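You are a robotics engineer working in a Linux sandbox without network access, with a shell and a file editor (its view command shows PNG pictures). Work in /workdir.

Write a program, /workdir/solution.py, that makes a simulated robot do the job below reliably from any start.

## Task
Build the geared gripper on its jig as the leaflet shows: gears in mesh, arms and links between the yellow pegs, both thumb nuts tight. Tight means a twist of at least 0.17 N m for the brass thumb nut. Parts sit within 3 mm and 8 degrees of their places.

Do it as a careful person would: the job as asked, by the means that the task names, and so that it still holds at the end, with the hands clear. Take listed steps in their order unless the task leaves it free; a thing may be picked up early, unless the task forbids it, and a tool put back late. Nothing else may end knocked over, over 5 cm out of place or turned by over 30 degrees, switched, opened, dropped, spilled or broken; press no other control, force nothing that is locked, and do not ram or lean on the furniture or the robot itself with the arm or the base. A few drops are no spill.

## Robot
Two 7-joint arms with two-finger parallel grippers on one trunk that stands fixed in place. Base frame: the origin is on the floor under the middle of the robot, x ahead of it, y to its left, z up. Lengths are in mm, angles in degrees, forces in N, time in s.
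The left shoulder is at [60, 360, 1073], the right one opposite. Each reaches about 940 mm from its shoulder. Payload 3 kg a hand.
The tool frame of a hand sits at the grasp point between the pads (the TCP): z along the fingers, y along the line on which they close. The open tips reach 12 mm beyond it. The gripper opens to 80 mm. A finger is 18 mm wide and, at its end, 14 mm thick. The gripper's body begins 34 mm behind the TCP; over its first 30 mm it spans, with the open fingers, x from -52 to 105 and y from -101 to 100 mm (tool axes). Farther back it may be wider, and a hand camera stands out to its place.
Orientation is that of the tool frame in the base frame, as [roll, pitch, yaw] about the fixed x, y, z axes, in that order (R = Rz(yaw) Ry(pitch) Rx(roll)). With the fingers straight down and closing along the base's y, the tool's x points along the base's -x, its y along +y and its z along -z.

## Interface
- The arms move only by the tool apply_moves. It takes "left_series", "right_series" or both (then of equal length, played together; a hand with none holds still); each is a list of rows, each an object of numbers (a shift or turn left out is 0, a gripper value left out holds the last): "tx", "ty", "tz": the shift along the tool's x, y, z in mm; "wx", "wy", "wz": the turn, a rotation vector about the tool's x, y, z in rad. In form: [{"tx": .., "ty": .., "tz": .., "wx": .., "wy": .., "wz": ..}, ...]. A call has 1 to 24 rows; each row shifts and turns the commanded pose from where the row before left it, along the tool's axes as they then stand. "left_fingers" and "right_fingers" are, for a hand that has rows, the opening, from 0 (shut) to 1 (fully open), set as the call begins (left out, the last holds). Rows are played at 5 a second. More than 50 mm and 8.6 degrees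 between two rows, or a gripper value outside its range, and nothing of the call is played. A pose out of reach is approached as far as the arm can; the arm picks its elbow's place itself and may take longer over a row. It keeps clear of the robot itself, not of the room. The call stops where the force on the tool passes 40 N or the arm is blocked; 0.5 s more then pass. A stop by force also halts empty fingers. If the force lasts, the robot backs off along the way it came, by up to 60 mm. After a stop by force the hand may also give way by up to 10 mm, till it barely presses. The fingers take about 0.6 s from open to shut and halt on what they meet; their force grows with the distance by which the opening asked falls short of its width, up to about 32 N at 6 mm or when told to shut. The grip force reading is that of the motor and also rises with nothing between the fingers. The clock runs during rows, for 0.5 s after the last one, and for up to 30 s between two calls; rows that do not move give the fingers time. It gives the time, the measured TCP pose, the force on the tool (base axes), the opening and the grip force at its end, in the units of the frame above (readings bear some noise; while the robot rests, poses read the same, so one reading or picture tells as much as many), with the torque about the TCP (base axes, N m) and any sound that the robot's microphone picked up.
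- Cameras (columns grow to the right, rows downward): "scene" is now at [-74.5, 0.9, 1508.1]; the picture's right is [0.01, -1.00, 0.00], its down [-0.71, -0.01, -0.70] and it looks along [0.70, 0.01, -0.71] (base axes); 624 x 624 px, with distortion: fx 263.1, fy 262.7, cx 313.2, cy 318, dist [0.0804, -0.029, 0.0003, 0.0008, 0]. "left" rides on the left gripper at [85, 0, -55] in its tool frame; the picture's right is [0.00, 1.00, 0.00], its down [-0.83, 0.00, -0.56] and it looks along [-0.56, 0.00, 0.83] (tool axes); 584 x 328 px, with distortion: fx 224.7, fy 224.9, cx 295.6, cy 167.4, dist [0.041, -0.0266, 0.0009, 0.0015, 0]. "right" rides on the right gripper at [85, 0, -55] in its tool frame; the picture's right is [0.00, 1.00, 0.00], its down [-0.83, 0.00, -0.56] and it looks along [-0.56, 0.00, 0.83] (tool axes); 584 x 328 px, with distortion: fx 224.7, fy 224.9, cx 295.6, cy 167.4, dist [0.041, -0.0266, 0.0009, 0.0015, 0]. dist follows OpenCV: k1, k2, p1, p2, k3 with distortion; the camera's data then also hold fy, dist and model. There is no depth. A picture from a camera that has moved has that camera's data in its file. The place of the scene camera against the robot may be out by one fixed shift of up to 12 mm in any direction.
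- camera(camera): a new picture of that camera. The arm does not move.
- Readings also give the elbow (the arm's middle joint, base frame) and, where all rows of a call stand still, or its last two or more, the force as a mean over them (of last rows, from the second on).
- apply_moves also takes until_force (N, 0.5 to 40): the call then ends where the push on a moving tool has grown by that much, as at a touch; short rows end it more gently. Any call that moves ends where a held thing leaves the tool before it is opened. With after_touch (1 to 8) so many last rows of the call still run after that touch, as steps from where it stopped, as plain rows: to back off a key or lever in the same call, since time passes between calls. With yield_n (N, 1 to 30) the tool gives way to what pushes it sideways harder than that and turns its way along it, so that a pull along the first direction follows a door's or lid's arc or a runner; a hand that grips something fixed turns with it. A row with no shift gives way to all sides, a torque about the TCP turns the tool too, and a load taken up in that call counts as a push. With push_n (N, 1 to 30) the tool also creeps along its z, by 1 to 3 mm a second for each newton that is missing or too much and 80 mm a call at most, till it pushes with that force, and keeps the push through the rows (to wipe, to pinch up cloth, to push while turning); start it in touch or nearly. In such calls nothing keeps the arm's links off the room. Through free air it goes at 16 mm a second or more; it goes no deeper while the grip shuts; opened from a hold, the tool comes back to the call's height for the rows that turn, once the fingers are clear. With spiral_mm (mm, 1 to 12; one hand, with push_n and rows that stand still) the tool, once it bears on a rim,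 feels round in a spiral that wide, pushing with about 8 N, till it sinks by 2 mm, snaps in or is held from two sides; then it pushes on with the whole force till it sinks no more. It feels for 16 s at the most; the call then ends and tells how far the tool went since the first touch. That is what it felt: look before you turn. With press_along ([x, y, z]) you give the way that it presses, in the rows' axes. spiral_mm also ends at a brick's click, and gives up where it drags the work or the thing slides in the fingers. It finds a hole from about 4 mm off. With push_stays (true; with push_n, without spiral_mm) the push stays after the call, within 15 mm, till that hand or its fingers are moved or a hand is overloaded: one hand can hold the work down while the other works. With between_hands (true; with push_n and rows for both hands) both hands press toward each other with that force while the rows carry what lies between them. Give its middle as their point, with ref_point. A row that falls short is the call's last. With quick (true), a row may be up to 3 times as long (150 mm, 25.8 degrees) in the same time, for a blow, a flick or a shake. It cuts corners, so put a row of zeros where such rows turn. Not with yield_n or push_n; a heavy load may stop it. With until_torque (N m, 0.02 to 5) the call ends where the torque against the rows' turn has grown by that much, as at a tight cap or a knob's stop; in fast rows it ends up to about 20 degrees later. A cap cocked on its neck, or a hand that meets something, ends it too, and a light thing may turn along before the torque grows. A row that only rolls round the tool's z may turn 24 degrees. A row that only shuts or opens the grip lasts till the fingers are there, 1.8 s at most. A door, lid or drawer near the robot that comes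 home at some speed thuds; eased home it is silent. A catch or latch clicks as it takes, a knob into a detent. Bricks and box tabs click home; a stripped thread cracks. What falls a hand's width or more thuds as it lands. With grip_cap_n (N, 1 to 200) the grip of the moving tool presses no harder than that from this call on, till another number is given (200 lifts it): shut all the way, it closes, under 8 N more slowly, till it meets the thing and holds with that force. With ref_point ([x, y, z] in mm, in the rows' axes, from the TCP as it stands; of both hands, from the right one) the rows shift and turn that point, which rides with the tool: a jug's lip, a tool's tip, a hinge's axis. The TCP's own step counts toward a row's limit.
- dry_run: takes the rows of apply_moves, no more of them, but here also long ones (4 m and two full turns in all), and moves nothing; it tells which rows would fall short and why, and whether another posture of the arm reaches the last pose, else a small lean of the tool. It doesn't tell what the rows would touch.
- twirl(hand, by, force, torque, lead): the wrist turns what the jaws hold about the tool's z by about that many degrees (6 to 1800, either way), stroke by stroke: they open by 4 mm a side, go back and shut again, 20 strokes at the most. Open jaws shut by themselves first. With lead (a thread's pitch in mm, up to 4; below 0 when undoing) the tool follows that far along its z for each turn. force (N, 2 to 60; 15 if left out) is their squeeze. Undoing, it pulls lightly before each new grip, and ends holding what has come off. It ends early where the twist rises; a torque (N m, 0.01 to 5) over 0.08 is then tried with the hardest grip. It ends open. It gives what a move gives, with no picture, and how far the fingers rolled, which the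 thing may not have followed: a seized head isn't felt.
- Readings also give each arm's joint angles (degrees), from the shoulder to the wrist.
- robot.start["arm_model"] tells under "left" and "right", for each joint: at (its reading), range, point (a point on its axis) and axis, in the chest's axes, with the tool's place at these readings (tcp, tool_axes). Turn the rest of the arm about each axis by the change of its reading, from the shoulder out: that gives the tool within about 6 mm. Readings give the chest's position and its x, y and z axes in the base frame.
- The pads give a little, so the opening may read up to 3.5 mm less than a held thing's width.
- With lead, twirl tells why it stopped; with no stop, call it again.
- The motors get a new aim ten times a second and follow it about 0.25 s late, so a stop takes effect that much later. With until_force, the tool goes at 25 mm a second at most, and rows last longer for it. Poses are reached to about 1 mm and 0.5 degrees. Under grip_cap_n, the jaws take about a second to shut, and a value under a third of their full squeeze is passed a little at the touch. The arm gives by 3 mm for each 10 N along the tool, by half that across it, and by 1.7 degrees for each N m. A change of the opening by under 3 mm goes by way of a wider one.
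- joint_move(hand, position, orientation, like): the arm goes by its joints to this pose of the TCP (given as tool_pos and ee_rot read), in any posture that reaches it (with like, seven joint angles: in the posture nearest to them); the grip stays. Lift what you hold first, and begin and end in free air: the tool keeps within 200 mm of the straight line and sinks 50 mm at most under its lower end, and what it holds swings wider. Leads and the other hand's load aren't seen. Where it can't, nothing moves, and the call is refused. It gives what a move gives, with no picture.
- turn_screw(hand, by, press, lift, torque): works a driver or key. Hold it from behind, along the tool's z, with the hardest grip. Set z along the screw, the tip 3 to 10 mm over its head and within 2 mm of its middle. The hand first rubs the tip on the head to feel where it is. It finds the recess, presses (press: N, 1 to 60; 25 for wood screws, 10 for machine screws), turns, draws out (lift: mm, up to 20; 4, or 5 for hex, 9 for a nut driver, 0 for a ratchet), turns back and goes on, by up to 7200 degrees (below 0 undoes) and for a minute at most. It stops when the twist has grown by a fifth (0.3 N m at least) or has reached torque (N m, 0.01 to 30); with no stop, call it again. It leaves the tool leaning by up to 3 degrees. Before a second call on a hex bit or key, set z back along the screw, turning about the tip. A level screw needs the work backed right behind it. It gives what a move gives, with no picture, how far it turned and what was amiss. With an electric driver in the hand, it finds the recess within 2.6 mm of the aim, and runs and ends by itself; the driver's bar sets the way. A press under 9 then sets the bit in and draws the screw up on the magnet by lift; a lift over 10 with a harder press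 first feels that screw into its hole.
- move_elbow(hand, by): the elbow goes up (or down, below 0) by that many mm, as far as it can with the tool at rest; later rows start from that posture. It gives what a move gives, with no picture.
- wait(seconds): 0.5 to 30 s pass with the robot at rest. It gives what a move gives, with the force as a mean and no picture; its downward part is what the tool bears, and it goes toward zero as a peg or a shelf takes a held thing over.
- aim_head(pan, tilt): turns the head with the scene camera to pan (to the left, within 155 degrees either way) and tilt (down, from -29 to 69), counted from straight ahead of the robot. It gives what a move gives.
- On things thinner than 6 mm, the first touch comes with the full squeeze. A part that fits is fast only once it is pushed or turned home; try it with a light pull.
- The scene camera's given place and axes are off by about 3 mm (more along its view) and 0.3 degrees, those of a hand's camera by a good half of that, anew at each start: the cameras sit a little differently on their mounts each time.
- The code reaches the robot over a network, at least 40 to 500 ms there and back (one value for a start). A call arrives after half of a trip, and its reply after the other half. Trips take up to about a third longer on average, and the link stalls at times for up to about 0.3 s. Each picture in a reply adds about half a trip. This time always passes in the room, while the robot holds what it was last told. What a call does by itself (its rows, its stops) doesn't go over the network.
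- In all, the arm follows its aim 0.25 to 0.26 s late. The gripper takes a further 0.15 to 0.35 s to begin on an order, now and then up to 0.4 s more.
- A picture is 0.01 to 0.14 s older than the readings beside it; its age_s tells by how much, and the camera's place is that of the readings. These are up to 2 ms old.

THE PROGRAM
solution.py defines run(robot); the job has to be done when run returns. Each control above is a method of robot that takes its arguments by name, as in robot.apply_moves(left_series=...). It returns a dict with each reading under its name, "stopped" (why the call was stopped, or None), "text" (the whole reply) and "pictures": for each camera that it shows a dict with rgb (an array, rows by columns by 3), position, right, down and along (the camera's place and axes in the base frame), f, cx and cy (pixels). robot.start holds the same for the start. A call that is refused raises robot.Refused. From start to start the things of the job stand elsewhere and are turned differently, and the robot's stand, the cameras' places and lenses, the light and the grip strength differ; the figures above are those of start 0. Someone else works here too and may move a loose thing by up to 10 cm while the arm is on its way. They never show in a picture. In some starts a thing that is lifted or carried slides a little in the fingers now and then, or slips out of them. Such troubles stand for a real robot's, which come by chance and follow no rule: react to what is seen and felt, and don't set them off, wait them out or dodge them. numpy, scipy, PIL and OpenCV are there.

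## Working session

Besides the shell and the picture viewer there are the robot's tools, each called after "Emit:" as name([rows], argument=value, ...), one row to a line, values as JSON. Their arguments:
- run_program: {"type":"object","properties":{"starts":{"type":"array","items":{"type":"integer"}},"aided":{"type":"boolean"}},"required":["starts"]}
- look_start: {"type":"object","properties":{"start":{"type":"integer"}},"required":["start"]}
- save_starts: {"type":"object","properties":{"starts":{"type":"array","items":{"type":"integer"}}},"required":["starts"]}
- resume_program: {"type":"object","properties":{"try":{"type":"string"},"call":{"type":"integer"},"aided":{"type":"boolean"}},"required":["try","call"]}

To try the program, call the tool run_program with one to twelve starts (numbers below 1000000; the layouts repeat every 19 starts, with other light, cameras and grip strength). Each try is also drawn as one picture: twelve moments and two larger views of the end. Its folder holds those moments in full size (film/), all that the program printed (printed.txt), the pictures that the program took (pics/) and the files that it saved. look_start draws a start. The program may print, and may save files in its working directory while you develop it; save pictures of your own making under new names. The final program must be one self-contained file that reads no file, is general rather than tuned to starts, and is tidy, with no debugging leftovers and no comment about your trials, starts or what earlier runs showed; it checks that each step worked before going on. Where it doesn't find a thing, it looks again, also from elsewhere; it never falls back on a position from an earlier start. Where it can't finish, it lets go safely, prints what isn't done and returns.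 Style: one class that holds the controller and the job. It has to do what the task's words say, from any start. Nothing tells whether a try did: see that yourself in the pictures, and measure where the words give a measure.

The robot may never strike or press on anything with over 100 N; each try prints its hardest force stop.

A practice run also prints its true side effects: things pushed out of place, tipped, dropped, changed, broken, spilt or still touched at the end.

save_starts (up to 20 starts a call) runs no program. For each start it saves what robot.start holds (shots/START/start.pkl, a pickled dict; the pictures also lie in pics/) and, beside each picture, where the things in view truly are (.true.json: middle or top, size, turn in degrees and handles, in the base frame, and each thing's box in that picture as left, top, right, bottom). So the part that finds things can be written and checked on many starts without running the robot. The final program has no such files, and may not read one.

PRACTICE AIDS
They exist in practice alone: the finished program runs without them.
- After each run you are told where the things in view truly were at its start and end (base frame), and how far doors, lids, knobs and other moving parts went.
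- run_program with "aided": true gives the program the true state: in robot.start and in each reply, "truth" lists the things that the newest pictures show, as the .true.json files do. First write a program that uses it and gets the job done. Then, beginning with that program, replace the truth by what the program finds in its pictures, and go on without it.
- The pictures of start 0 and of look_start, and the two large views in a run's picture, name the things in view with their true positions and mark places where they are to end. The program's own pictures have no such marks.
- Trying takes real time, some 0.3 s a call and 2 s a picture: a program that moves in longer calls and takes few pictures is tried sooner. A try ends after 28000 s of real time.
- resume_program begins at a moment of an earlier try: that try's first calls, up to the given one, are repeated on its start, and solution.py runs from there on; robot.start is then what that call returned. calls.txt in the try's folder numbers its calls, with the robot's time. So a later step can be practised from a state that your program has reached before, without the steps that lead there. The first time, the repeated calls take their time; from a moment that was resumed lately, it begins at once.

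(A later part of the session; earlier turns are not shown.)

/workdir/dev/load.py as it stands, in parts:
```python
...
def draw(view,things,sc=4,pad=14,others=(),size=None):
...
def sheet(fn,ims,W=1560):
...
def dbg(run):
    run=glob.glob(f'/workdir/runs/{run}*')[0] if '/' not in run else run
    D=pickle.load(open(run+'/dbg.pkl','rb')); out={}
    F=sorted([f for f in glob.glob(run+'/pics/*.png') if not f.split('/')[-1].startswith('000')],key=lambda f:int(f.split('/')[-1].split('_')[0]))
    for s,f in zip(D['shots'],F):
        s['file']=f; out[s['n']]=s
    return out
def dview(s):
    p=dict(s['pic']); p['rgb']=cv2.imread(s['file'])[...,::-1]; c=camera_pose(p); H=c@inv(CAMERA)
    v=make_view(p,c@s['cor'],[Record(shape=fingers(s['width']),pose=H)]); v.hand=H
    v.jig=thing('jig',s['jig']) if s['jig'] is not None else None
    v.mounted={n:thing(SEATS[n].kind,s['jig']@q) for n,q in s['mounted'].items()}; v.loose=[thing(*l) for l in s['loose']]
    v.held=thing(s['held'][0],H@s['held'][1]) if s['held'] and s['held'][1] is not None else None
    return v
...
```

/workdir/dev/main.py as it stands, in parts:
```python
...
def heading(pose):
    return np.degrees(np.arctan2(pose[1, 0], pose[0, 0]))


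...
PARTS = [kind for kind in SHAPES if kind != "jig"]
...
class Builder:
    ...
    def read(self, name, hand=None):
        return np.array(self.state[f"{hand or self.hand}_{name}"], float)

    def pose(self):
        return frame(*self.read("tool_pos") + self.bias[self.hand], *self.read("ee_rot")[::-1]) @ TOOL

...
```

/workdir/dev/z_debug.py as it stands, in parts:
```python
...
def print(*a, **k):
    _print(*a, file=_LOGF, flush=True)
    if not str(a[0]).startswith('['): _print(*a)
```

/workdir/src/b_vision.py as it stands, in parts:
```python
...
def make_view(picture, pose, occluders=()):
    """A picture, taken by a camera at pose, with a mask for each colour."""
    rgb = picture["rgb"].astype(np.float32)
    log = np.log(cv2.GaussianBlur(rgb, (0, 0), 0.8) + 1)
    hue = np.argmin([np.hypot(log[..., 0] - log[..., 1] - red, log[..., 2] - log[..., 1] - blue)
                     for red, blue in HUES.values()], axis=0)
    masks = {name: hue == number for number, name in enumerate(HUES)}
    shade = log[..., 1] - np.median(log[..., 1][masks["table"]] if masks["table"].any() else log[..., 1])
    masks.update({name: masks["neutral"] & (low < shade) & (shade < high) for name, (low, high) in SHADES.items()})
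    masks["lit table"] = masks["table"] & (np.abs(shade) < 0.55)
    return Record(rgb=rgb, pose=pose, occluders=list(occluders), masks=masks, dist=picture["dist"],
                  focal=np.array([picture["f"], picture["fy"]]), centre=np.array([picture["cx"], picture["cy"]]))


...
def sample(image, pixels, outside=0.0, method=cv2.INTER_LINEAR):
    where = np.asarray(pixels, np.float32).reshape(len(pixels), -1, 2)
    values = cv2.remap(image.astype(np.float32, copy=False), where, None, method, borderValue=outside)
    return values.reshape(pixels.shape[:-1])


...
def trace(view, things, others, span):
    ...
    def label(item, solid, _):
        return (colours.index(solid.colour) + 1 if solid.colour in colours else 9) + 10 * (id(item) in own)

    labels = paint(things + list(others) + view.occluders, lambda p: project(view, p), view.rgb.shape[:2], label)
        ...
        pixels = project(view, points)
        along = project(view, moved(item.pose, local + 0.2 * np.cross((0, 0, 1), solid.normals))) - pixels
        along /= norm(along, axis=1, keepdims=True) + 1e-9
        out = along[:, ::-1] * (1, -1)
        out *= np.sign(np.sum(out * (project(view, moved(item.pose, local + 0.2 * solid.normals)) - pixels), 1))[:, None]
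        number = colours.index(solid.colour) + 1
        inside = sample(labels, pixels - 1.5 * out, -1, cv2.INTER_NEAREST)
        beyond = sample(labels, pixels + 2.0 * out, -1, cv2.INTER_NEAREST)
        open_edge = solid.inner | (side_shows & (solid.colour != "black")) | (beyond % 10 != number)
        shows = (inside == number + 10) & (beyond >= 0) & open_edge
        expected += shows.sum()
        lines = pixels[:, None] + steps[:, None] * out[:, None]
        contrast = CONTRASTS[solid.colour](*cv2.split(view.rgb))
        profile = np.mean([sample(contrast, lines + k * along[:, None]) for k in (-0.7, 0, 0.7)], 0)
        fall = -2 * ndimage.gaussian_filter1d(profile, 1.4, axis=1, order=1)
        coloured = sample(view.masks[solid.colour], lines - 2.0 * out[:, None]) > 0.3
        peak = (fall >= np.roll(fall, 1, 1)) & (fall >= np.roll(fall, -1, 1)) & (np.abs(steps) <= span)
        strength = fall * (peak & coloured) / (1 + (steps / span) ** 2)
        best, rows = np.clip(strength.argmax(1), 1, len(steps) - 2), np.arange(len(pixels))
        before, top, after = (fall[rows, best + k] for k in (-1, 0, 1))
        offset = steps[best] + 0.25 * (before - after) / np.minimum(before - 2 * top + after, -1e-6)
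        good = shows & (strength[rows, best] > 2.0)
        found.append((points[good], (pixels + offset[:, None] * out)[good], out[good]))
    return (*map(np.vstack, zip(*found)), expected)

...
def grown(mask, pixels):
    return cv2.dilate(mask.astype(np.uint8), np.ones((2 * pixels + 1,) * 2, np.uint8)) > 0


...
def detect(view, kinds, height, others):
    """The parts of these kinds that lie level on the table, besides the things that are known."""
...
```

View /workdir/pics/a.png

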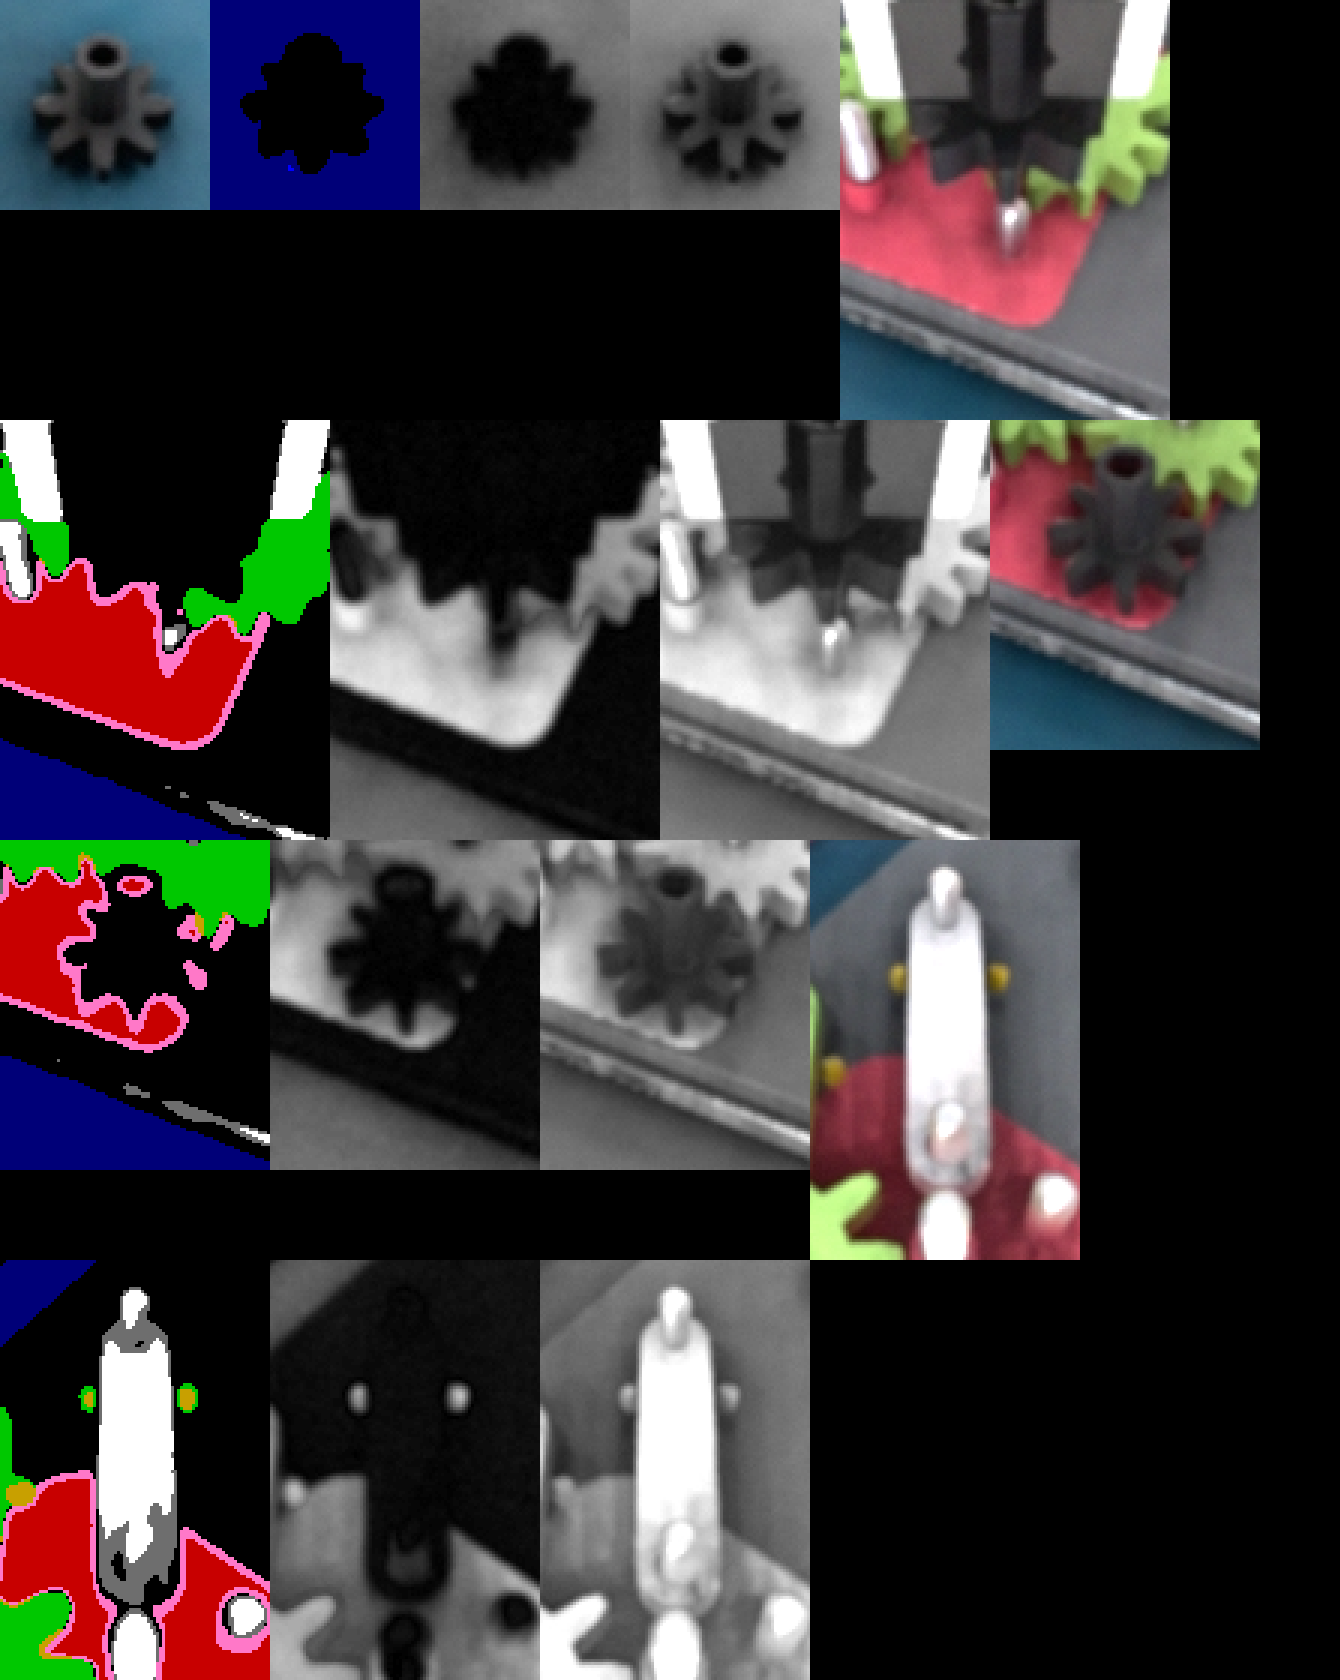

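```bash
cd /workdir && python - <<'E'
s=open('/workdir/src/b_vision.py').read()
s=s.replace('''        return (colours.index(solid.colour) + 1 if solid.colour in colours else 9) + 10 * (id(item) in own)
''','''        return (colours + ["steel", solid.colour]).index(solid.colour) + 1 + 10 * (id(item) in own)
''')
s=s.replace('''        open_edge = solid.inner | (side_shows & (solid.colour != "black")) | (beyond % 10 != number)
        shows = (inside == number + 10) & (beyond >= 0) & open_edge
''','''        if solid.colour == "black":
            open_edge = (beyond % 10 < number)
        else:
            open_edge = (solid.inner | side_shows | (beyond % 10 != number)) & (beyond % 10 != len(colours) + 1)
        shows = (inside == number + 10) & (beyond >= 0) & open_edge
''')
s=s.replace('''        coloured = sample(view.masks[solid.colour], lines - 2.0 * out[:, None]) > 0.3
''','''        mask = view.masks[{"white": "neutral", "black": "blackish"}.get(solid.colour, solid.colour)]
        coloured = sample(mask, lines - 2.0 * out[:, None]) > 0.3
''')
s=s.replace('''    masks["lit table"] =''','''    masks["blackish"] = grown(masks["black"], 2)
    masks["lit table"] =''')
open('/workdir/src/b_vision.py','w').write(s)
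E
cd dev; cat > d3.py <<'E'
from load import *
D=dbg('011_start0')
v=dview(D[123]); K=[p for p in v.loose if p.kind!='pinion']
old=main.fit
def f2(*a,**k):
    r=old(*a,**k); print(a[1][0].kind,a[1][0].pose[:2,3],round(heading(a[1][0].pose)),'->',r[0][:2,3],round(heading(r[0])),round(r[1],2)); return r
main.fit=f2
print([p.kind for p in detect(v,PARTS,740.3,[v.jig]+K)])
v=dview(D[172]); A=[v.jig]+list(v.mounted.values()); f2([v],[A[-1]],A[:-1]); ims=[draw(v,[A[-1]],4,others=A[:-1])]
v=dview(D[146]); A=[v.jig]+list(v.mounted.values()); f2([v],[A[-1]],A[:-1]); ims+=[draw(v,[A[-1]],4,others=A[:-1])]
v=dview(D[138]); A=[v.jig]+list(v.mounted.values()); f2([v],[v.held],A);ims+=[draw(v,[v.held],4,others=A)]
v=dview(D[158]); A=[v.jig]+list(v.mounted.values()); f2([v],[v.held],A);ims+=[draw(v,[v.held],4,others=A)]
v=dview(D[123]); ims+=[draw(v,[p for p in v.loose if p.kind=='pinion'],5)]
sheet('../pics/a.png',ims)
E
python d3.py
```

```text
[]
link [715.35 -51.1 ] 38 -> [715.23 -51.21] 38 0.97
pinion [648.12 -80.49] 1 -> [647.62 -80.23] 3 0.65
pinion [647.7  -79.03] 1 -> [647.68 -78.91] 2 0.64
link [714.57 -50.76] 38 -> [714.3  -50.72] 37 0.7
```

View /workdir/pics/a.png

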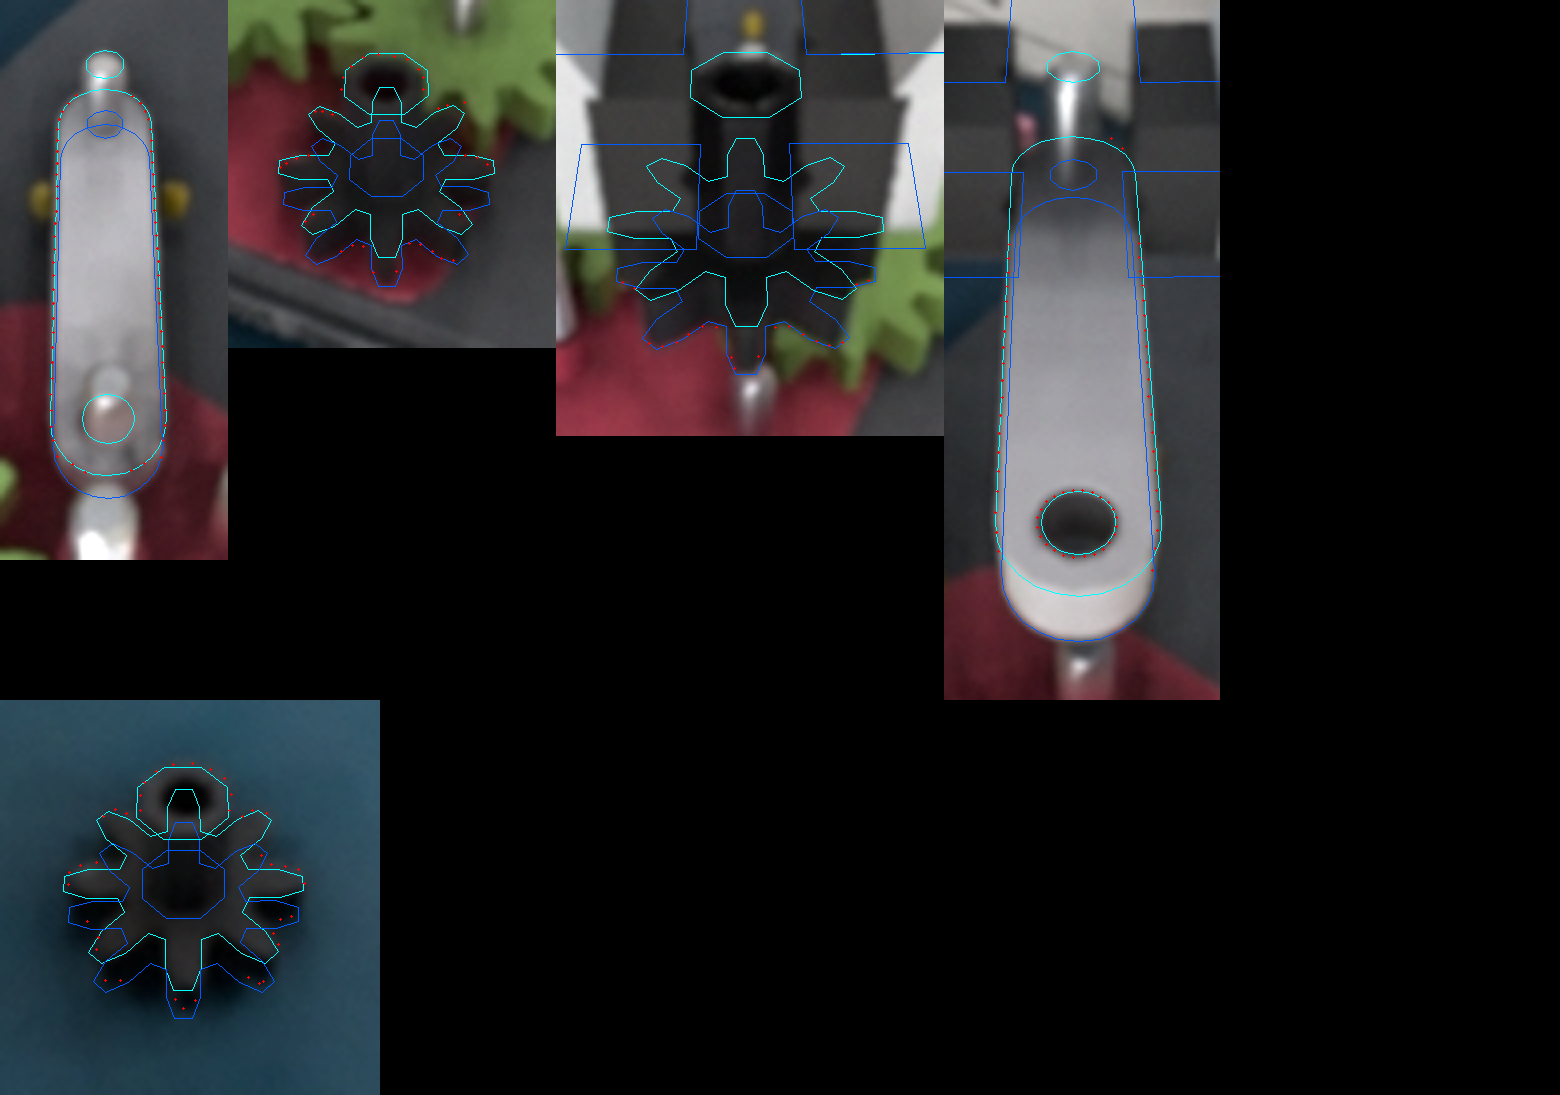

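```bash
cd /workdir && ls . src dev runs && wc -l src/* && cat src/a_shapes.py src/b_vision.py
```

```text
.:
dev
lay.py
pics
runs
shots
solution.py
src
start0

dev:
ba1.py
ba1_11.npy
ba1_6.npy
ba2.py
ba3.py
ba4.py
ba5.py
base.py
cal.pkl
calR.npy
col.py
crop.py
d1.py
d2.py
d3.py
det.pkl
geo.py
j1.py
load.py
m1.py
main.py
mk.sh
p1.py
s1.py
show.py
t1.py
t2.py
v1.py
v2.py
v3.py
v4.py
v5.py
v6.py
z_debug.py

runs:
002_start4
003_start0
004_start0
005_start0
006_start0
007_start0
008_start0
009_start10
009_start13
009_start17
009_start2
009_start4
009_start5
009_start6
009_start9
010_start0
011_start0

src:
a_shapes.py
b_vision.py
c_space.py
d_job.py
  205 src/a_shapes.py
  303 src/b_vision.py
  186 src/c_space.py
  595 src/d_job.py
 1289 total
"""Builds the geared gripper on its jig.

Lengths are in mm and angles in degrees; a pose is a 4x4 matrix.  A hand's pose has its
origin at the TCP, x away from the hand camera, y along the closing line and z up the fingers.
"""
from functools import lru_cache
from itertools import groupby, product
from types import SimpleNamespace as Record

import cv2
import numpy as np
from numpy.linalg import inv, norm
from scipy import ndimage
from scipy.spatial.transform import Rotation

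# ---------------------------------------------------------------- geometry


def frame(x=0.0, y=0.0, z=0.0, yaw=0.0, pitch=0.0, roll=0.0):
    pose = np.eye(4)
    pose[:3, :3] = Rotation.from_euler("xyz", [roll, pitch, yaw], degrees=True).as_matrix()
    pose[:3, 3] = x, y, z
    return pose


def moved(pose, points):
    return np.asarray(points, float) @ pose[:3, :3].T + pose[:3, 3]


def raised(pose, by):
    return frame(z=by) @ pose


def heading(pose):
    return np.degrees(np.arctan2(pose[1, 0], pose[0, 0]))


def lean(pose):
    return np.degrees(np.arccos(np.clip(pose[2, 2], -1, 1)))


def wrap(angle, period=360.0):
    return (angle + period / 2) % period - period / 2


def near(pose, other, distance, angle):
    turn = np.degrees(np.arccos(np.clip((np.sum(pose[:3, :3] * other[:3, :3]) - 1) / 2, -1, 1)))
    return norm(pose[:3, 3] - other[:3, 3]) < distance and turn < angle


def polar(radius, angle):
    angle = np.radians(angle)
    return np.stack([radius * np.cos(angle), radius * np.sin(angle)], -1)


def at_height(points, z):
    return np.concatenate([points, np.zeros(points.shape[:-1] + (1,)) + np.asarray(z)[..., None]], -1)


def solve(errors, values, spread, tolerance):
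    """Robust least squares; spread tells how far from zero each value is likely to be."""
    for _ in range(2):
        rest = errors(values)
        slopes = np.stack([(errors(values + nudge) - rest) / 0.01 for nudge in 0.01 * np.eye(len(values))], 1)
        step, prior = np.zeros(len(values)), np.asarray(spread, float) ** -2
        for _ in range(6):
            weighted = slopes.T / (1 + ((rest + slopes @ step) / tolerance) ** 2)
            step = -np.linalg.solve(weighted @ slopes + np.diag(prior), weighted @ rest + prior * values)
        values = values + step
    return values


# ---------------------------------------------------------------- shapes: each is a list of prisms


def disc(x, y, radius, corners=24):
    return polar(radius, np.arange(corners) * 360 / corners) + (x, y)


def box(x0, x1, y0, y1):
    (x0, x1), (y0, y1) = sorted((x0, x1)), sorted((y0, y1))
    return np.array([(x0, y0), (x1, y0), (x1, y1), (x0, y1)], float)


def hull(*outlines):
    return cv2.convexHull(np.vstack(outlines).astype(np.float32))[:, 0].astype(float)


def bar(start, end, radius):
    return hull(disc(*start, radius), disc(*end, radius))


def cog(flank, angles):
    """Outline of a gear; flank lists (radius, half width) of a tooth from root to tip."""
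    tooth = np.array([(r, -w) for r, w in flank] + list(flank[::-1]))
    return np.vstack([moved(frame(yaw=a), at_height(tooth, 0))[:, :2] for a in angles])


def prism(colour, outline, low, high, holes=()):
    """A prism, with points and outward normals spread along its outline and its holes."""
    rings = [outline] + [disc(*hole)[::-1] for hole in holes]
    points, normals, inner = [], [], []
    for number, ring in enumerate(rings):
        for a, b in zip(ring, np.roll(ring, -1, 0)):
            count = max(1, round(norm(b - a) / 2))
            points += [a + (b - a) * (k + 0.5) / count for k in range(count)]
            normals += [np.array([b[1] - a[1], a[0] - b[0], 0]) / norm(b - a)] * count
            inner += [number > 0] * count
    levels = np.linspace(low, high, int(np.ceil((high - low) / 2)) + 1)
    return Record(colour=colour, outline=outline, low=low, high=high,
                  slices=np.array([at_height(np.vstack(rings), z) for z in levels]),
                  ends=np.cumsum([0] + [len(ring) for ring in rings]),
                  points=np.array(points), normals=np.array(normals), inner=np.array(inner))


def joined(*solids):
    """Prisms as one shape, without the edge points where one runs into another."""
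    for solid in solids:
        probes = solid.points + 0.5 * solid.normals[:, :2]
        covers = [other.outline.astype(np.float32) for other in solids
                  if other is not solid and other.low < solid.high <= other.high]
        keep = [all(cv2.pointPolygonTest(cover, tuple(probe), False) < 0 for cover in covers) for probe in probes]
        solid.points, solid.normals, solid.inner = solid.points[keep], solid.normals[keep], solid.inner[keep]
    return list(solids)


def pin(x, y, low, high, radius=2.6, colour="steel"):
    return prism(colour, disc(x, y, radius, 10), low, high)


ARM, ARM_ANGLE, JAW_SPAN = 44.6, 37.5, (33.75, -11)
GEAR_PIN, LINK_PIN, PINION_PIN = (0, 20), (33.75, 9), (-33.3, -20)
STUDS = (20.8, 0), (-32.8, 14)
PEGS = (67.8, 23.6), (56.6, 38.1), (34.0, 34.7), (22.6, 49.1)
JIG_HEIGHT, COVER_SEAT, THICKNESS = 17.8, 8.3, 8.0


def both_sides(places):
    return [(x, side * y) for x, y in places for side in (1, -1)]


def jaw_shape(side):
    return joined(prism("green", bar((0, 0), (33.75, -11 * side), 7.6), 0, 8, [(0, 0, 3.2), (33.75, -11 * side, 3.2)]),
                  prism("green", bar((44, -15 * side), (70, -25.1 * side), 6.3), 0, 8),
                  prism("green", box(61.1, 82.9, -21.2 * side, -28.2 * side), 0, 22),
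                  prism("pink", box(61.1, 82.9, -28.2 * side, -34.2 * side), 0, 22))


SHAPES = {
    "jig": [prism("grey", box(-55, 125, -65, 65), -JIG_HEIGHT, -0.1),
            prism("red", hull(*[disc(-42, y, 8) for y in (26, -26)], *[disc(34, y, 12) for y in (22, -22)]), 0, 0),
            pin(*PINION_PIN, 0, 14)]
    + [pin(x, y, 0, 18.3) for x, y in both_sides([GEAR_PIN, LINK_PIN])]
    + [pin(x, y, 0, 25.5, 3.0) for x, y in STUDS]
    + [pin(x, y, 0, 4.5, 1.6, "yellow") for x, y in both_sides(PEGS)]
    + [pin(x, y, 0, 8, 4.0, "grey") for x, y in both_sides([(110, 22)])],
    "gear arm": joined(
        prism("green", np.vstack([cog([(15.5, 2.67), (19.5, 2.37), (22.9, 1.45)], 7.5 + 30 * np.arange(1, 11)),
                                  polar(15.7, [-34, -20, 0])]), 0, 8, [(0, 0, 3.05)]),
        prism("green", bar((12, 0), (ARM, 0), 6.6), 0, 8), pin(ARM, 0, 8, 20)),
    "link": [prism("white", bar((0, 0), (ARM, 0), 6.7), 0, 8, [(0, 0, 3.0)]), pin(ARM, 0, 8, 20)],
    "pinion": [prism("black", cog([(8.8, 2.3), (13.0, 2.3), (16.2, 1.2)], 22.5 + 45 * np.arange(8)), 0, 8),
               prism("black", disc(0, 0, 6.0, 8), 8, 26)],
    "left jaw": jaw_shape(1),
    "right jaw": jaw_shape(-1),
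    "cover": [prism("pink", box(-44.8, 43.1, -29.6, 29.6), 0, 8,
                    [(x, y, 3.4) for x, y in both_sides([GEAR_PIN, LINK_PIN]) + list(STUDS)]
                    + [(*PINION_PIN, 6.85)])],
    "nut": [prism("brass", disc(0, 0, 12.5), 4.5, 15, [(0, 0, 3.0)]), pin(0, 0, 0, 4.5, 6.0, "collar")],
}
PARTS = [kind for kind in SHAPES if kind != "jig"]
SYMMETRY = {"pinion": 45, "nut": 5}
# Poses that look much like the true one from afar.
LOOKALIKES = {"link": [frame(ARM, yaw=180)], "cover": [frame(-1.7, yaw=180)], "pinion": [frame(yaw=15), frame(yaw=30)]}
# A finger in three steps from its tip: thickness, lower and upper end.
FINGER = (14, -12, 10), (20, 10, 19), (26, 19, 34)


def fingers(opening):
    return [prism("finger", box(-9, 9, side * opening / 2, side * (opening / 2 + thickness)), low, high)
            for side in (1, -1) for thickness, low, high in FINGER]


def thing(kind, pose):
    return Record(kind=kind, shape=SHAPES[kind], pose=pose, fresh=False)


def carried(things, pose):
    """The things, moved as one body that brings the first of them to the pose."""
    return [thing(item.kind, pose @ inv(things[0].pose) @ item.pose) for item in things]


def corners(item):
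    return moved(item.pose, np.vstack([solid.slices[0] for solid in item.shape]))


def middle(item):
    outline = np.vstack([solid.outline for solid in item.shape])
    return moved(item.pose, [*(outline.min(0) + outline.max(0)) / 2, THICKNESS / 2])


def footprint(kind):
    return sum(cv2.contourArea(solid.outline.astype(np.float32)) for solid in SHAPES[kind])


# ---------------------------------------------------------------- vision

# Logarithms of red over green and of blue over green.
HUES = {"table": (-0.67, 0.22), "blue": (-0.75, 0.75), "neutral": (0.0, 0.03), "green": (-0.24, -0.62),
        "brass": (0.25, -1.0), "pink": (0.49, 0.13), "red": (0.92, 0.22)}
# Logarithm of the brightness over that of the table.
SHADES = {"black": (-9, 0.25), "grey": (-0.35, 0.6), "white": (0.5, 9)}
# What falls off across the upper edge of a thing of this colour; across the whole outline of a black one.
CONTRASTS = {"green": lambda r, g, b: g, "white": lambda r, g, b: g, "brass": lambda r, g, b: r,
             "pink": lambda r, g, b: 0.6 * r + 0.4 * b, "red": lambda r, g, b: r - g,
             "black": lambda *rgb: -np.ptp(rgb, axis=0)}
FLAT = 30, 30, 0, 30, 0, 0
# The share of its edges that must be found for a thing to count as seen.
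SURE = {"jig": 0.5, "gear arm": 0.65, "link": 0.7, "pinion": 0.42, "left jaw": 0.6, "right jaw": 0.6,
        "cover": 0.65, "nut": 0.6}


def camera_pose(picture):
    pose = frame(*picture["position"])
    pose[:3, :3] = Rotation.from_matrix(np.transpose([picture[axis] for axis in ("right", "down", "along")])).as_matrix()
    return pose


def make_view(picture, pose, occluders=()):
    """A picture, taken by a camera at pose, with a mask for each colour."""
    rgb = picture["rgb"].astype(np.float32)
    log = np.log(cv2.GaussianBlur(rgb, (0, 0), 0.8) + 1)
    hue = np.argmin([np.hypot(log[..., 0] - log[..., 1] - red, log[..., 2] - log[..., 1] - blue)
                     for red, blue in HUES.values()], axis=0)
    masks = {name: hue == number for number, name in enumerate(HUES)}
    shade = log[..., 1] - np.median(log[..., 1][masks["table"]] if masks["table"].any() else log[..., 1])
    masks.update({name: masks["neutral"] & (low < shade) & (shade < high) for name, (low, high) in SHADES.items()})
    masks["blackish"] = grown(masks["black"], 2)
    masks["lit table"] = masks["table"] & (np.abs(shade) < 0.55)
    return Record(rgb=rgb, pose=pose, occluders=list(occluders), masks=masks, dist=picture["dist"],
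                  focal=np.array([picture["f"], picture["fy"]]), centre=np.array([picture["cx"], picture["cy"]]))


def project(view, points):
    local = (points - view.pose[:3, 3]) @ view.pose[:3, :3]
    x, y = np.moveaxis(local[..., :2] / np.maximum(local[..., 2:], 1e-2), -1, 0)
    k1, k2, p1, p2, _ = view.dist
    square = np.minimum(x * x + y * y, 3.0)
    radial = 1 + k1 * square + k2 * square ** 2
    lens = [x * radial + 2 * p1 * x * y + p2 * (square + 2 * x * x),
            y * radial + 2 * p2 * x * y + p1 * (square + 2 * y * y)]
    return np.clip(np.stack(lens, -1) * view.focal + view.centre, -9000, 9000)


def sample(image, pixels, outside=0.0, method=cv2.INTER_LINEAR):
    where = np.asarray(pixels, np.float32).reshape(len(pixels), -1, 2)
    values = cv2.remap(image.astype(np.float32, copy=False), where, None, method, borderValue=outside)
    return values.reshape(pixels.shape[:-1])


def paint(things, to_pixels, size, value):
    """Draws things slice by slice from below; value(thing, prism, height) gives each slice's shade."""
    slices = []
    for item in things:
        for solid in item.shape:
            points = moved(item.pose, solid.slices)
            pixels = np.round(8 * to_pixels(points)).astype(np.int32)
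            slices += [(height, item, solid, rings) for height, rings in zip(points[..., 2].max(1), pixels)]
    image = np.zeros(size, np.float32)
    for height, item, solid, rings in sorted(slices, key=lambda entry: entry[0]):
        polygons = [rings[start:end] for start, end in zip(solid.ends, solid.ends[1:])]
        cv2.fillPoly(image, polygons, float(value(item, solid, height)), shift=3)
    return image


def outline_mask(view, things):
    return paint(things, lambda points: project(view, points), view.rgb.shape[:2], lambda *_: 1) > 0


def trace(view, things, others, span):
    """Finds the edges of things within span pixels of where they are expected.

    Gives the edge points, their places and normals in the picture, and how many should have shown.
    """
    colours = list(CONTRASTS)
    own = {id(item) for item in things}

    def label(item, solid, _):
        return (colours + ["steel", solid.colour]).index(solid.colour) + 1 + 10 * (id(item) in own)

    labels = paint(things + list(others) + view.occluders, lambda p: project(view, p), view.rgb.shape[:2], label)
    steps = np.arange(-span - 2, span + 2.1, 0.5)
    found, expected = [(np.zeros((0, 3)), np.zeros((0, 2)), np.zeros((0, 2)))], 0
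    for item, solid in [(item, solid) for item in things for solid in item.shape if solid.colour in colours]:
        eye = moved(inv(item.pose), view.pose[:3, 3])
        near, far = (solid.high, solid.low) if eye[2] > solid.low else (solid.low, solid.high)
        side_shows = np.sum((eye[:2] - solid.points) * solid.normals[:, :2], 1) > 0
        local = at_height(solid.points, np.where(side_shows & (solid.colour == "black"), far, near))
        points = moved(item.pose, local)
        pixels = project(view, points)
        along = project(view, moved(item.pose, local + 0.2 * np.cross((0, 0, 1), solid.normals))) - pixels
        along /= norm(along, axis=1, keepdims=True) + 1e-9
        out = along[:, ::-1] * (1, -1)
        out *= np.sign(np.sum(out * (project(view, moved(item.pose, local + 0.2 * solid.normals)) - pixels), 1))[:, None]
        number = colours.index(solid.colour) + 1
        inside = sample(labels, pixels - 1.5 * out, -1, cv2.INTER_NEAREST)
        beyond = sample(labels, pixels + 2.0 * out, -1, cv2.INTER_NEAREST)
        if solid.colour == "black":
            open_edge = (beyond % 10 < number)
        else:
            open_edge = (solid.inner | side_shows | (beyond % 10 != number)) & (beyond % 10 != len(colours) + 1)
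        shows = (inside == number + 10) & (beyond >= 0) & open_edge
        expected += shows.sum()
        lines = pixels[:, None] + steps[:, None] * out[:, None]
        contrast = CONTRASTS[solid.colour](*cv2.split(view.rgb))
        profile = np.mean([sample(contrast, lines + k * along[:, None]) for k in (-0.7, 0, 0.7)], 0)
        fall = -2 * ndimage.gaussian_filter1d(profile, 1.4, axis=1, order=1)
        mask = view.masks[{"white": "neutral", "black": "blackish"}.get(solid.colour, solid.colour)]
        coloured = sample(mask, lines - 2.0 * out[:, None]) > 0.3
        peak = (fall >= np.roll(fall, 1, 1)) & (fall >= np.roll(fall, -1, 1)) & (np.abs(steps) <= span)
        strength = fall * (peak & coloured) / (1 + (steps / span) ** 2)
        best, rows = np.clip(strength.argmax(1), 1, len(steps) - 2), np.arange(len(pixels))
        before, top, after = (fall[rows, best + k] for k in (-1, 0, 1))
        offset = steps[best] + 0.25 * (before - after) / np.minimum(before - 2 * top + after, -1e-6)
        good = shows & (strength[rows, best] > 2.0)
        found.append((points[good], (pixels + offset[:, None] * out)[good], out[good]))
    return (*map(np.vstack, zip(*found)), expected)


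def edge_errors(view, edges, change=np.eye(4)):
    points, pixels, normals, _ = edges
    return np.sum((project(view, moved(change, points)) - pixels) * normals, 1)


def fit(views, things, others=(), freedom=FLAT, pivot=None, spans=(5, 3, 2)):
    """Moves things as one body onto their edges in the views.

    freedom tells how far they may be off about the pivot: x, y, z, yaw, pitch, roll.
    Gives the first thing's pose and the share of the expected edges that were found there.
    """
    pivot = things[0].pose if pivot is None else pivot
    free = np.flatnonzero(freedom)

    def change(values):
        return pivot @ frame(*np.eye(6)[:, free] @ values) @ inv(pivot)

    values = np.zeros(len(free))
    for span in spans:
        current = change(values)
        edges = [trace(view, carried(things, current @ things[0].pose), others, span) for view in views]

        def errors(trial):
            step = change(trial) @ inv(current)
            return np.concatenate([edge_errors(view, found, step) for view, found in zip(views, edges)])

        values = solve(errors, values, np.array(freedom)[free], span / 5)
    expected = sum(found[3] for found in edges)
    return change(values) @ things[0].pose, np.sum(np.abs(errors(values)) < 0.8) / max(expected, 25)


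def search(view, things, height, centre, radius, period=360, count=3, cell=3.0):
    """Likely poses, with scores, of the body that things make up, lying level with its middle near the centre."""
    anchor = frame(*moved(inv(things[0].pose), middle(things[0]))[:2])
    colours = list({solid.colour for item in things for solid in item.shape} & set(view.masks))
    eye, centre, reach = view.pose[:3, 3], np.array(centre[:2]), int(radius / cell)
    half = int((norm(np.ptp(corners(things[0])[:, :2], axis=0)) / 2 + 40) / cell)
    axis = cell * np.arange(-half - reach, half + reach + 1)
    ground = np.stack(np.meshgrid(centre[0] + axis, centre[1] + axis), -1)
    pixels, hidden = project(view, at_height(ground, height)), outline_mask(view, view.occluders)
    seen = [sample(np.where(hidden, 0.3, view.masks[colour]), pixels, 0.3) for colour in colours]

    def to_cells(points):
        on_ground = eye[:2] + (points[..., :2] - eye[:2]) * (height - eye[2]) / (points[..., 2:] - eye[2])
        return 2 * ((on_ground - centre) / cell + half) + 0.5

    turns, scores = np.arange(0, period, 5.0), []
    for turn in turns:
        plan = paint(carried(things, frame(*centre, height, turn) @ inv(anchor)), to_cells, (4 * half + 2,) * 2,
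                     lambda _, solid, __: (colours + [solid.colour]).index(solid.colour) + 1)
        score = 0
        for number, image in enumerate(seen, 1):
            face = plan == number
            border = grown(face, 5) & ~face & (plan <= len(colours))
            weights = 4 * (face - border * face.sum() / max(border.sum(), 1)) / np.sum(plan > 0)
            weights = cv2.resize(weights.astype(np.float32), None, fx=0.5, fy=0.5, interpolation=cv2.INTER_AREA)
            score = score + cv2.matchTemplate(image, weights, cv2.TM_CCORR)
        scores.append(score)
    scores, poses = np.array(scores), []
    for _ in range(min(count, len(turns))):
        turn, row, column = np.unravel_index(scores.argmax(), scores.shape)
        poses.append((frame(*ground[row + half, column + half], height, turns[turn]) @ inv(anchor), scores.max()))
        scores[np.abs(wrap(turns - turns[turn], period)) < period / 10] = -1
    return poses


def ground_point(view, pixel, height):
    ray = cv2.undistortPoints(np.array([[(pixel - view.centre) / view.focal]]), np.eye(3), np.array(view.dist))
    ray = view.pose[:3, :3] @ [*ray.ravel(), 1]
    return view.pose[:3, 3] + ray * (height - view.pose[2, 3]) / min(ray[2], -0.01)


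def grown(mask, pixels):
    return cv2.dilate(mask.astype(np.uint8), np.ones((2 * pixels + 1,) * 2, np.uint8)) > 0


def patches(mask):
    """The connected patches of a mask, largest first, each with its middle pixel."""
    mask = cv2.morphologyEx(mask.astype(np.uint8), cv2.MORPH_OPEN, np.ones((3, 3), np.uint8))
    _, labels, stats, middles = cv2.connectedComponentsWithStats(mask)
    return [(labels == number, middles[number]) for number in np.argsort(-stats[1:, 4])[:12] + 1
            if stats[number, 4] >= 40]


def in_sight(view, item, others=()):
    """The share of a thing that the view shows, and how much of that has the thing's colour."""
    plain = Record(**{**vars(view), "centre": view.centre + 150})
    whole = paint([item], lambda points: project(plain, points), np.add(view.rgb.shape[:2], 300), lambda *_: 1)
    shown = paint([item, *others, *view.occluders], lambda points: project(view, points), view.rgb.shape[:2],
                  lambda owner, *_: owner is item) > 0
    colours = {solid.colour for solid in item.shape} & set(view.masks)
    coloured = np.any([view.masks[name] for name in colours | ({"grey"} if "white" in colours else set())], 0)
    return np.array([shown.sum() / max(whole.sum(), 1), coloured[shown].sum() / max(shown.sum(), 1)])


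def misfit(view, item, region):
    """How much of the colour spread in a region of the picture the faces of a thing leave unexplained."""
    def face(_, solid, height):
        top = height > moved(item.pose, at_height(solid.outline, solid.high))[:, 2].max() - 0.01
        return 1 + 2 * [other.colour for other in item.shape].index(solid.colour) + top

    faces = paint([item], lambda points: project(view, points), region.shape, face)[region]
    colours = view.rgb[region]
    spread = sum(colours[faces == number].var(0).sum() * np.mean(faces == number) for number in np.unique(faces))
    return spread / colours.var(0).sum()


def recognise(view, patch, centre, kinds, height, others):
    """The part that best explains a patch of colour, or None."""
    tries = []
    for kind in kinds:
        for pose, score in search(view, [thing(kind, frame())], height, centre, 33, SYMMETRY.get(kind, 360)):
            for other in [frame(), *LOOKALIKES.get(kind, [])] if score > 0.4 else []:
                found, quality = fit([view], [thing(kind, pose @ other)], others, spans=(7, 4, 2, 2))
                if quality > SURE[kind]:
                    tries.append(thing(kind, found))
    region = grown(patch | outline_mask(view, tries), 2) & ~outline_mask(view, others + view.occluders)
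    best = min(tries, key=lambda item: misfit(view, item, region), default=None)
    return best if best and np.all(in_sight(view, best, others) > (0.75, 0.45)) else None


def detect(view, kinds, height, others):
    """The parts of these kinds that lie level on the table, besides the things that are known."""
    found = []
    for colour in dict.fromkeys(SHAPES[kind][0].colour for kind in kinds):
        explained = grown(outline_mask(view, others + found + view.occluders), 2)
        for patch, pixel in patches(view.masks[colour] & ~explained):
            centre = ground_point(view, pixel, height + THICKNESS / 2)
            distance = norm(centre - view.pose[:3, 3])
            area = patch.sum() * (distance / view.focal[0]) ** 2
            around = grown(patch, 8) & ~grown(patch, 4) & ~explained
            if distance < 420 and area < 20000 and view.masks["table"][around].sum() > 0.5 * around.sum():
                alike = [kind for kind in kinds if SHAPES[kind][0].colour == colour and area > 0.4 * footprint(kind)]
                item = recognise(view, patch, centre, alike, height, others + found)
                found += [item] if item else []
    return found


def spot_jig(view):
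    """The jig, found by its red plate, whose size in the picture also tells its height; or None."""
    plate = cv2.contourArea(SHAPES["jig"][1].outline.astype(np.float32))
    for patch, _ in patches(view.masks["red"])[:4]:
        rim = cv2.convexHull(cv2.findNonZero(patch.astype(np.uint8)))[:, 0].astype(float)
        below = np.array([ground_point(view, pixel, view.pose[2, 3] - 100)[:2] for pixel in rim], np.float32)
        height = view.pose[2, 3] - 100 * np.sqrt(plate / max(cv2.contourArea(below), 1))
        if not 80 < view.pose[2, 3] - height < 500:
            continue
        centre = ground_point(view, rim.mean(0), height)
        for guess, score in search(view, [thing("jig", frame())], height, centre, 60, count=1):
            pose, quality = fit([view], [thing("jig", guess)], (), (30, 30, 30, 30, 0, 0), spans=(6, 4, 2))
            if score > 0.35 and quality > 0.7:
                return thing("jig", pose)
    return None


def adjust_camera(views, guesses, jig):
    """The correction of the camera's pose that makes views of the jig agree.

    Sets the views right, and also gives the jig's pose and the share of its edges that fit.
    """
    reported, values = [view.pose for view in views], np.zeros(9)

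    def jig_pose(trial):
        return jig @ frame(*trial[6:8], 0, trial[8])

    def errors(trial):
        for view, pose in zip(views, reported):
            view.pose = pose @ frame(*trial[:6])
        return np.concatenate([edge_errors(view, found, jig_pose(trial) @ inv(guess))
                               for view, found, guess in zip(views, edges, guesses)])

    for tolerance in (5, 0.4, 0.4):
        edges = [trace(view, [thing("jig", guess)], (), 2) for view, guess in zip(views, guesses)]
        values = solve(errors, values, (10, 10, 10, 1, 1, 1, 30, 30, 30), tolerance)
        quality = np.sum(np.abs(errors(values)) < 0.8) / sum(found[3] for found in edges)
        guesses = [jig_pose(values)] * len(views)
    return frame(*values[:6]), jig_pose(values), quality
```

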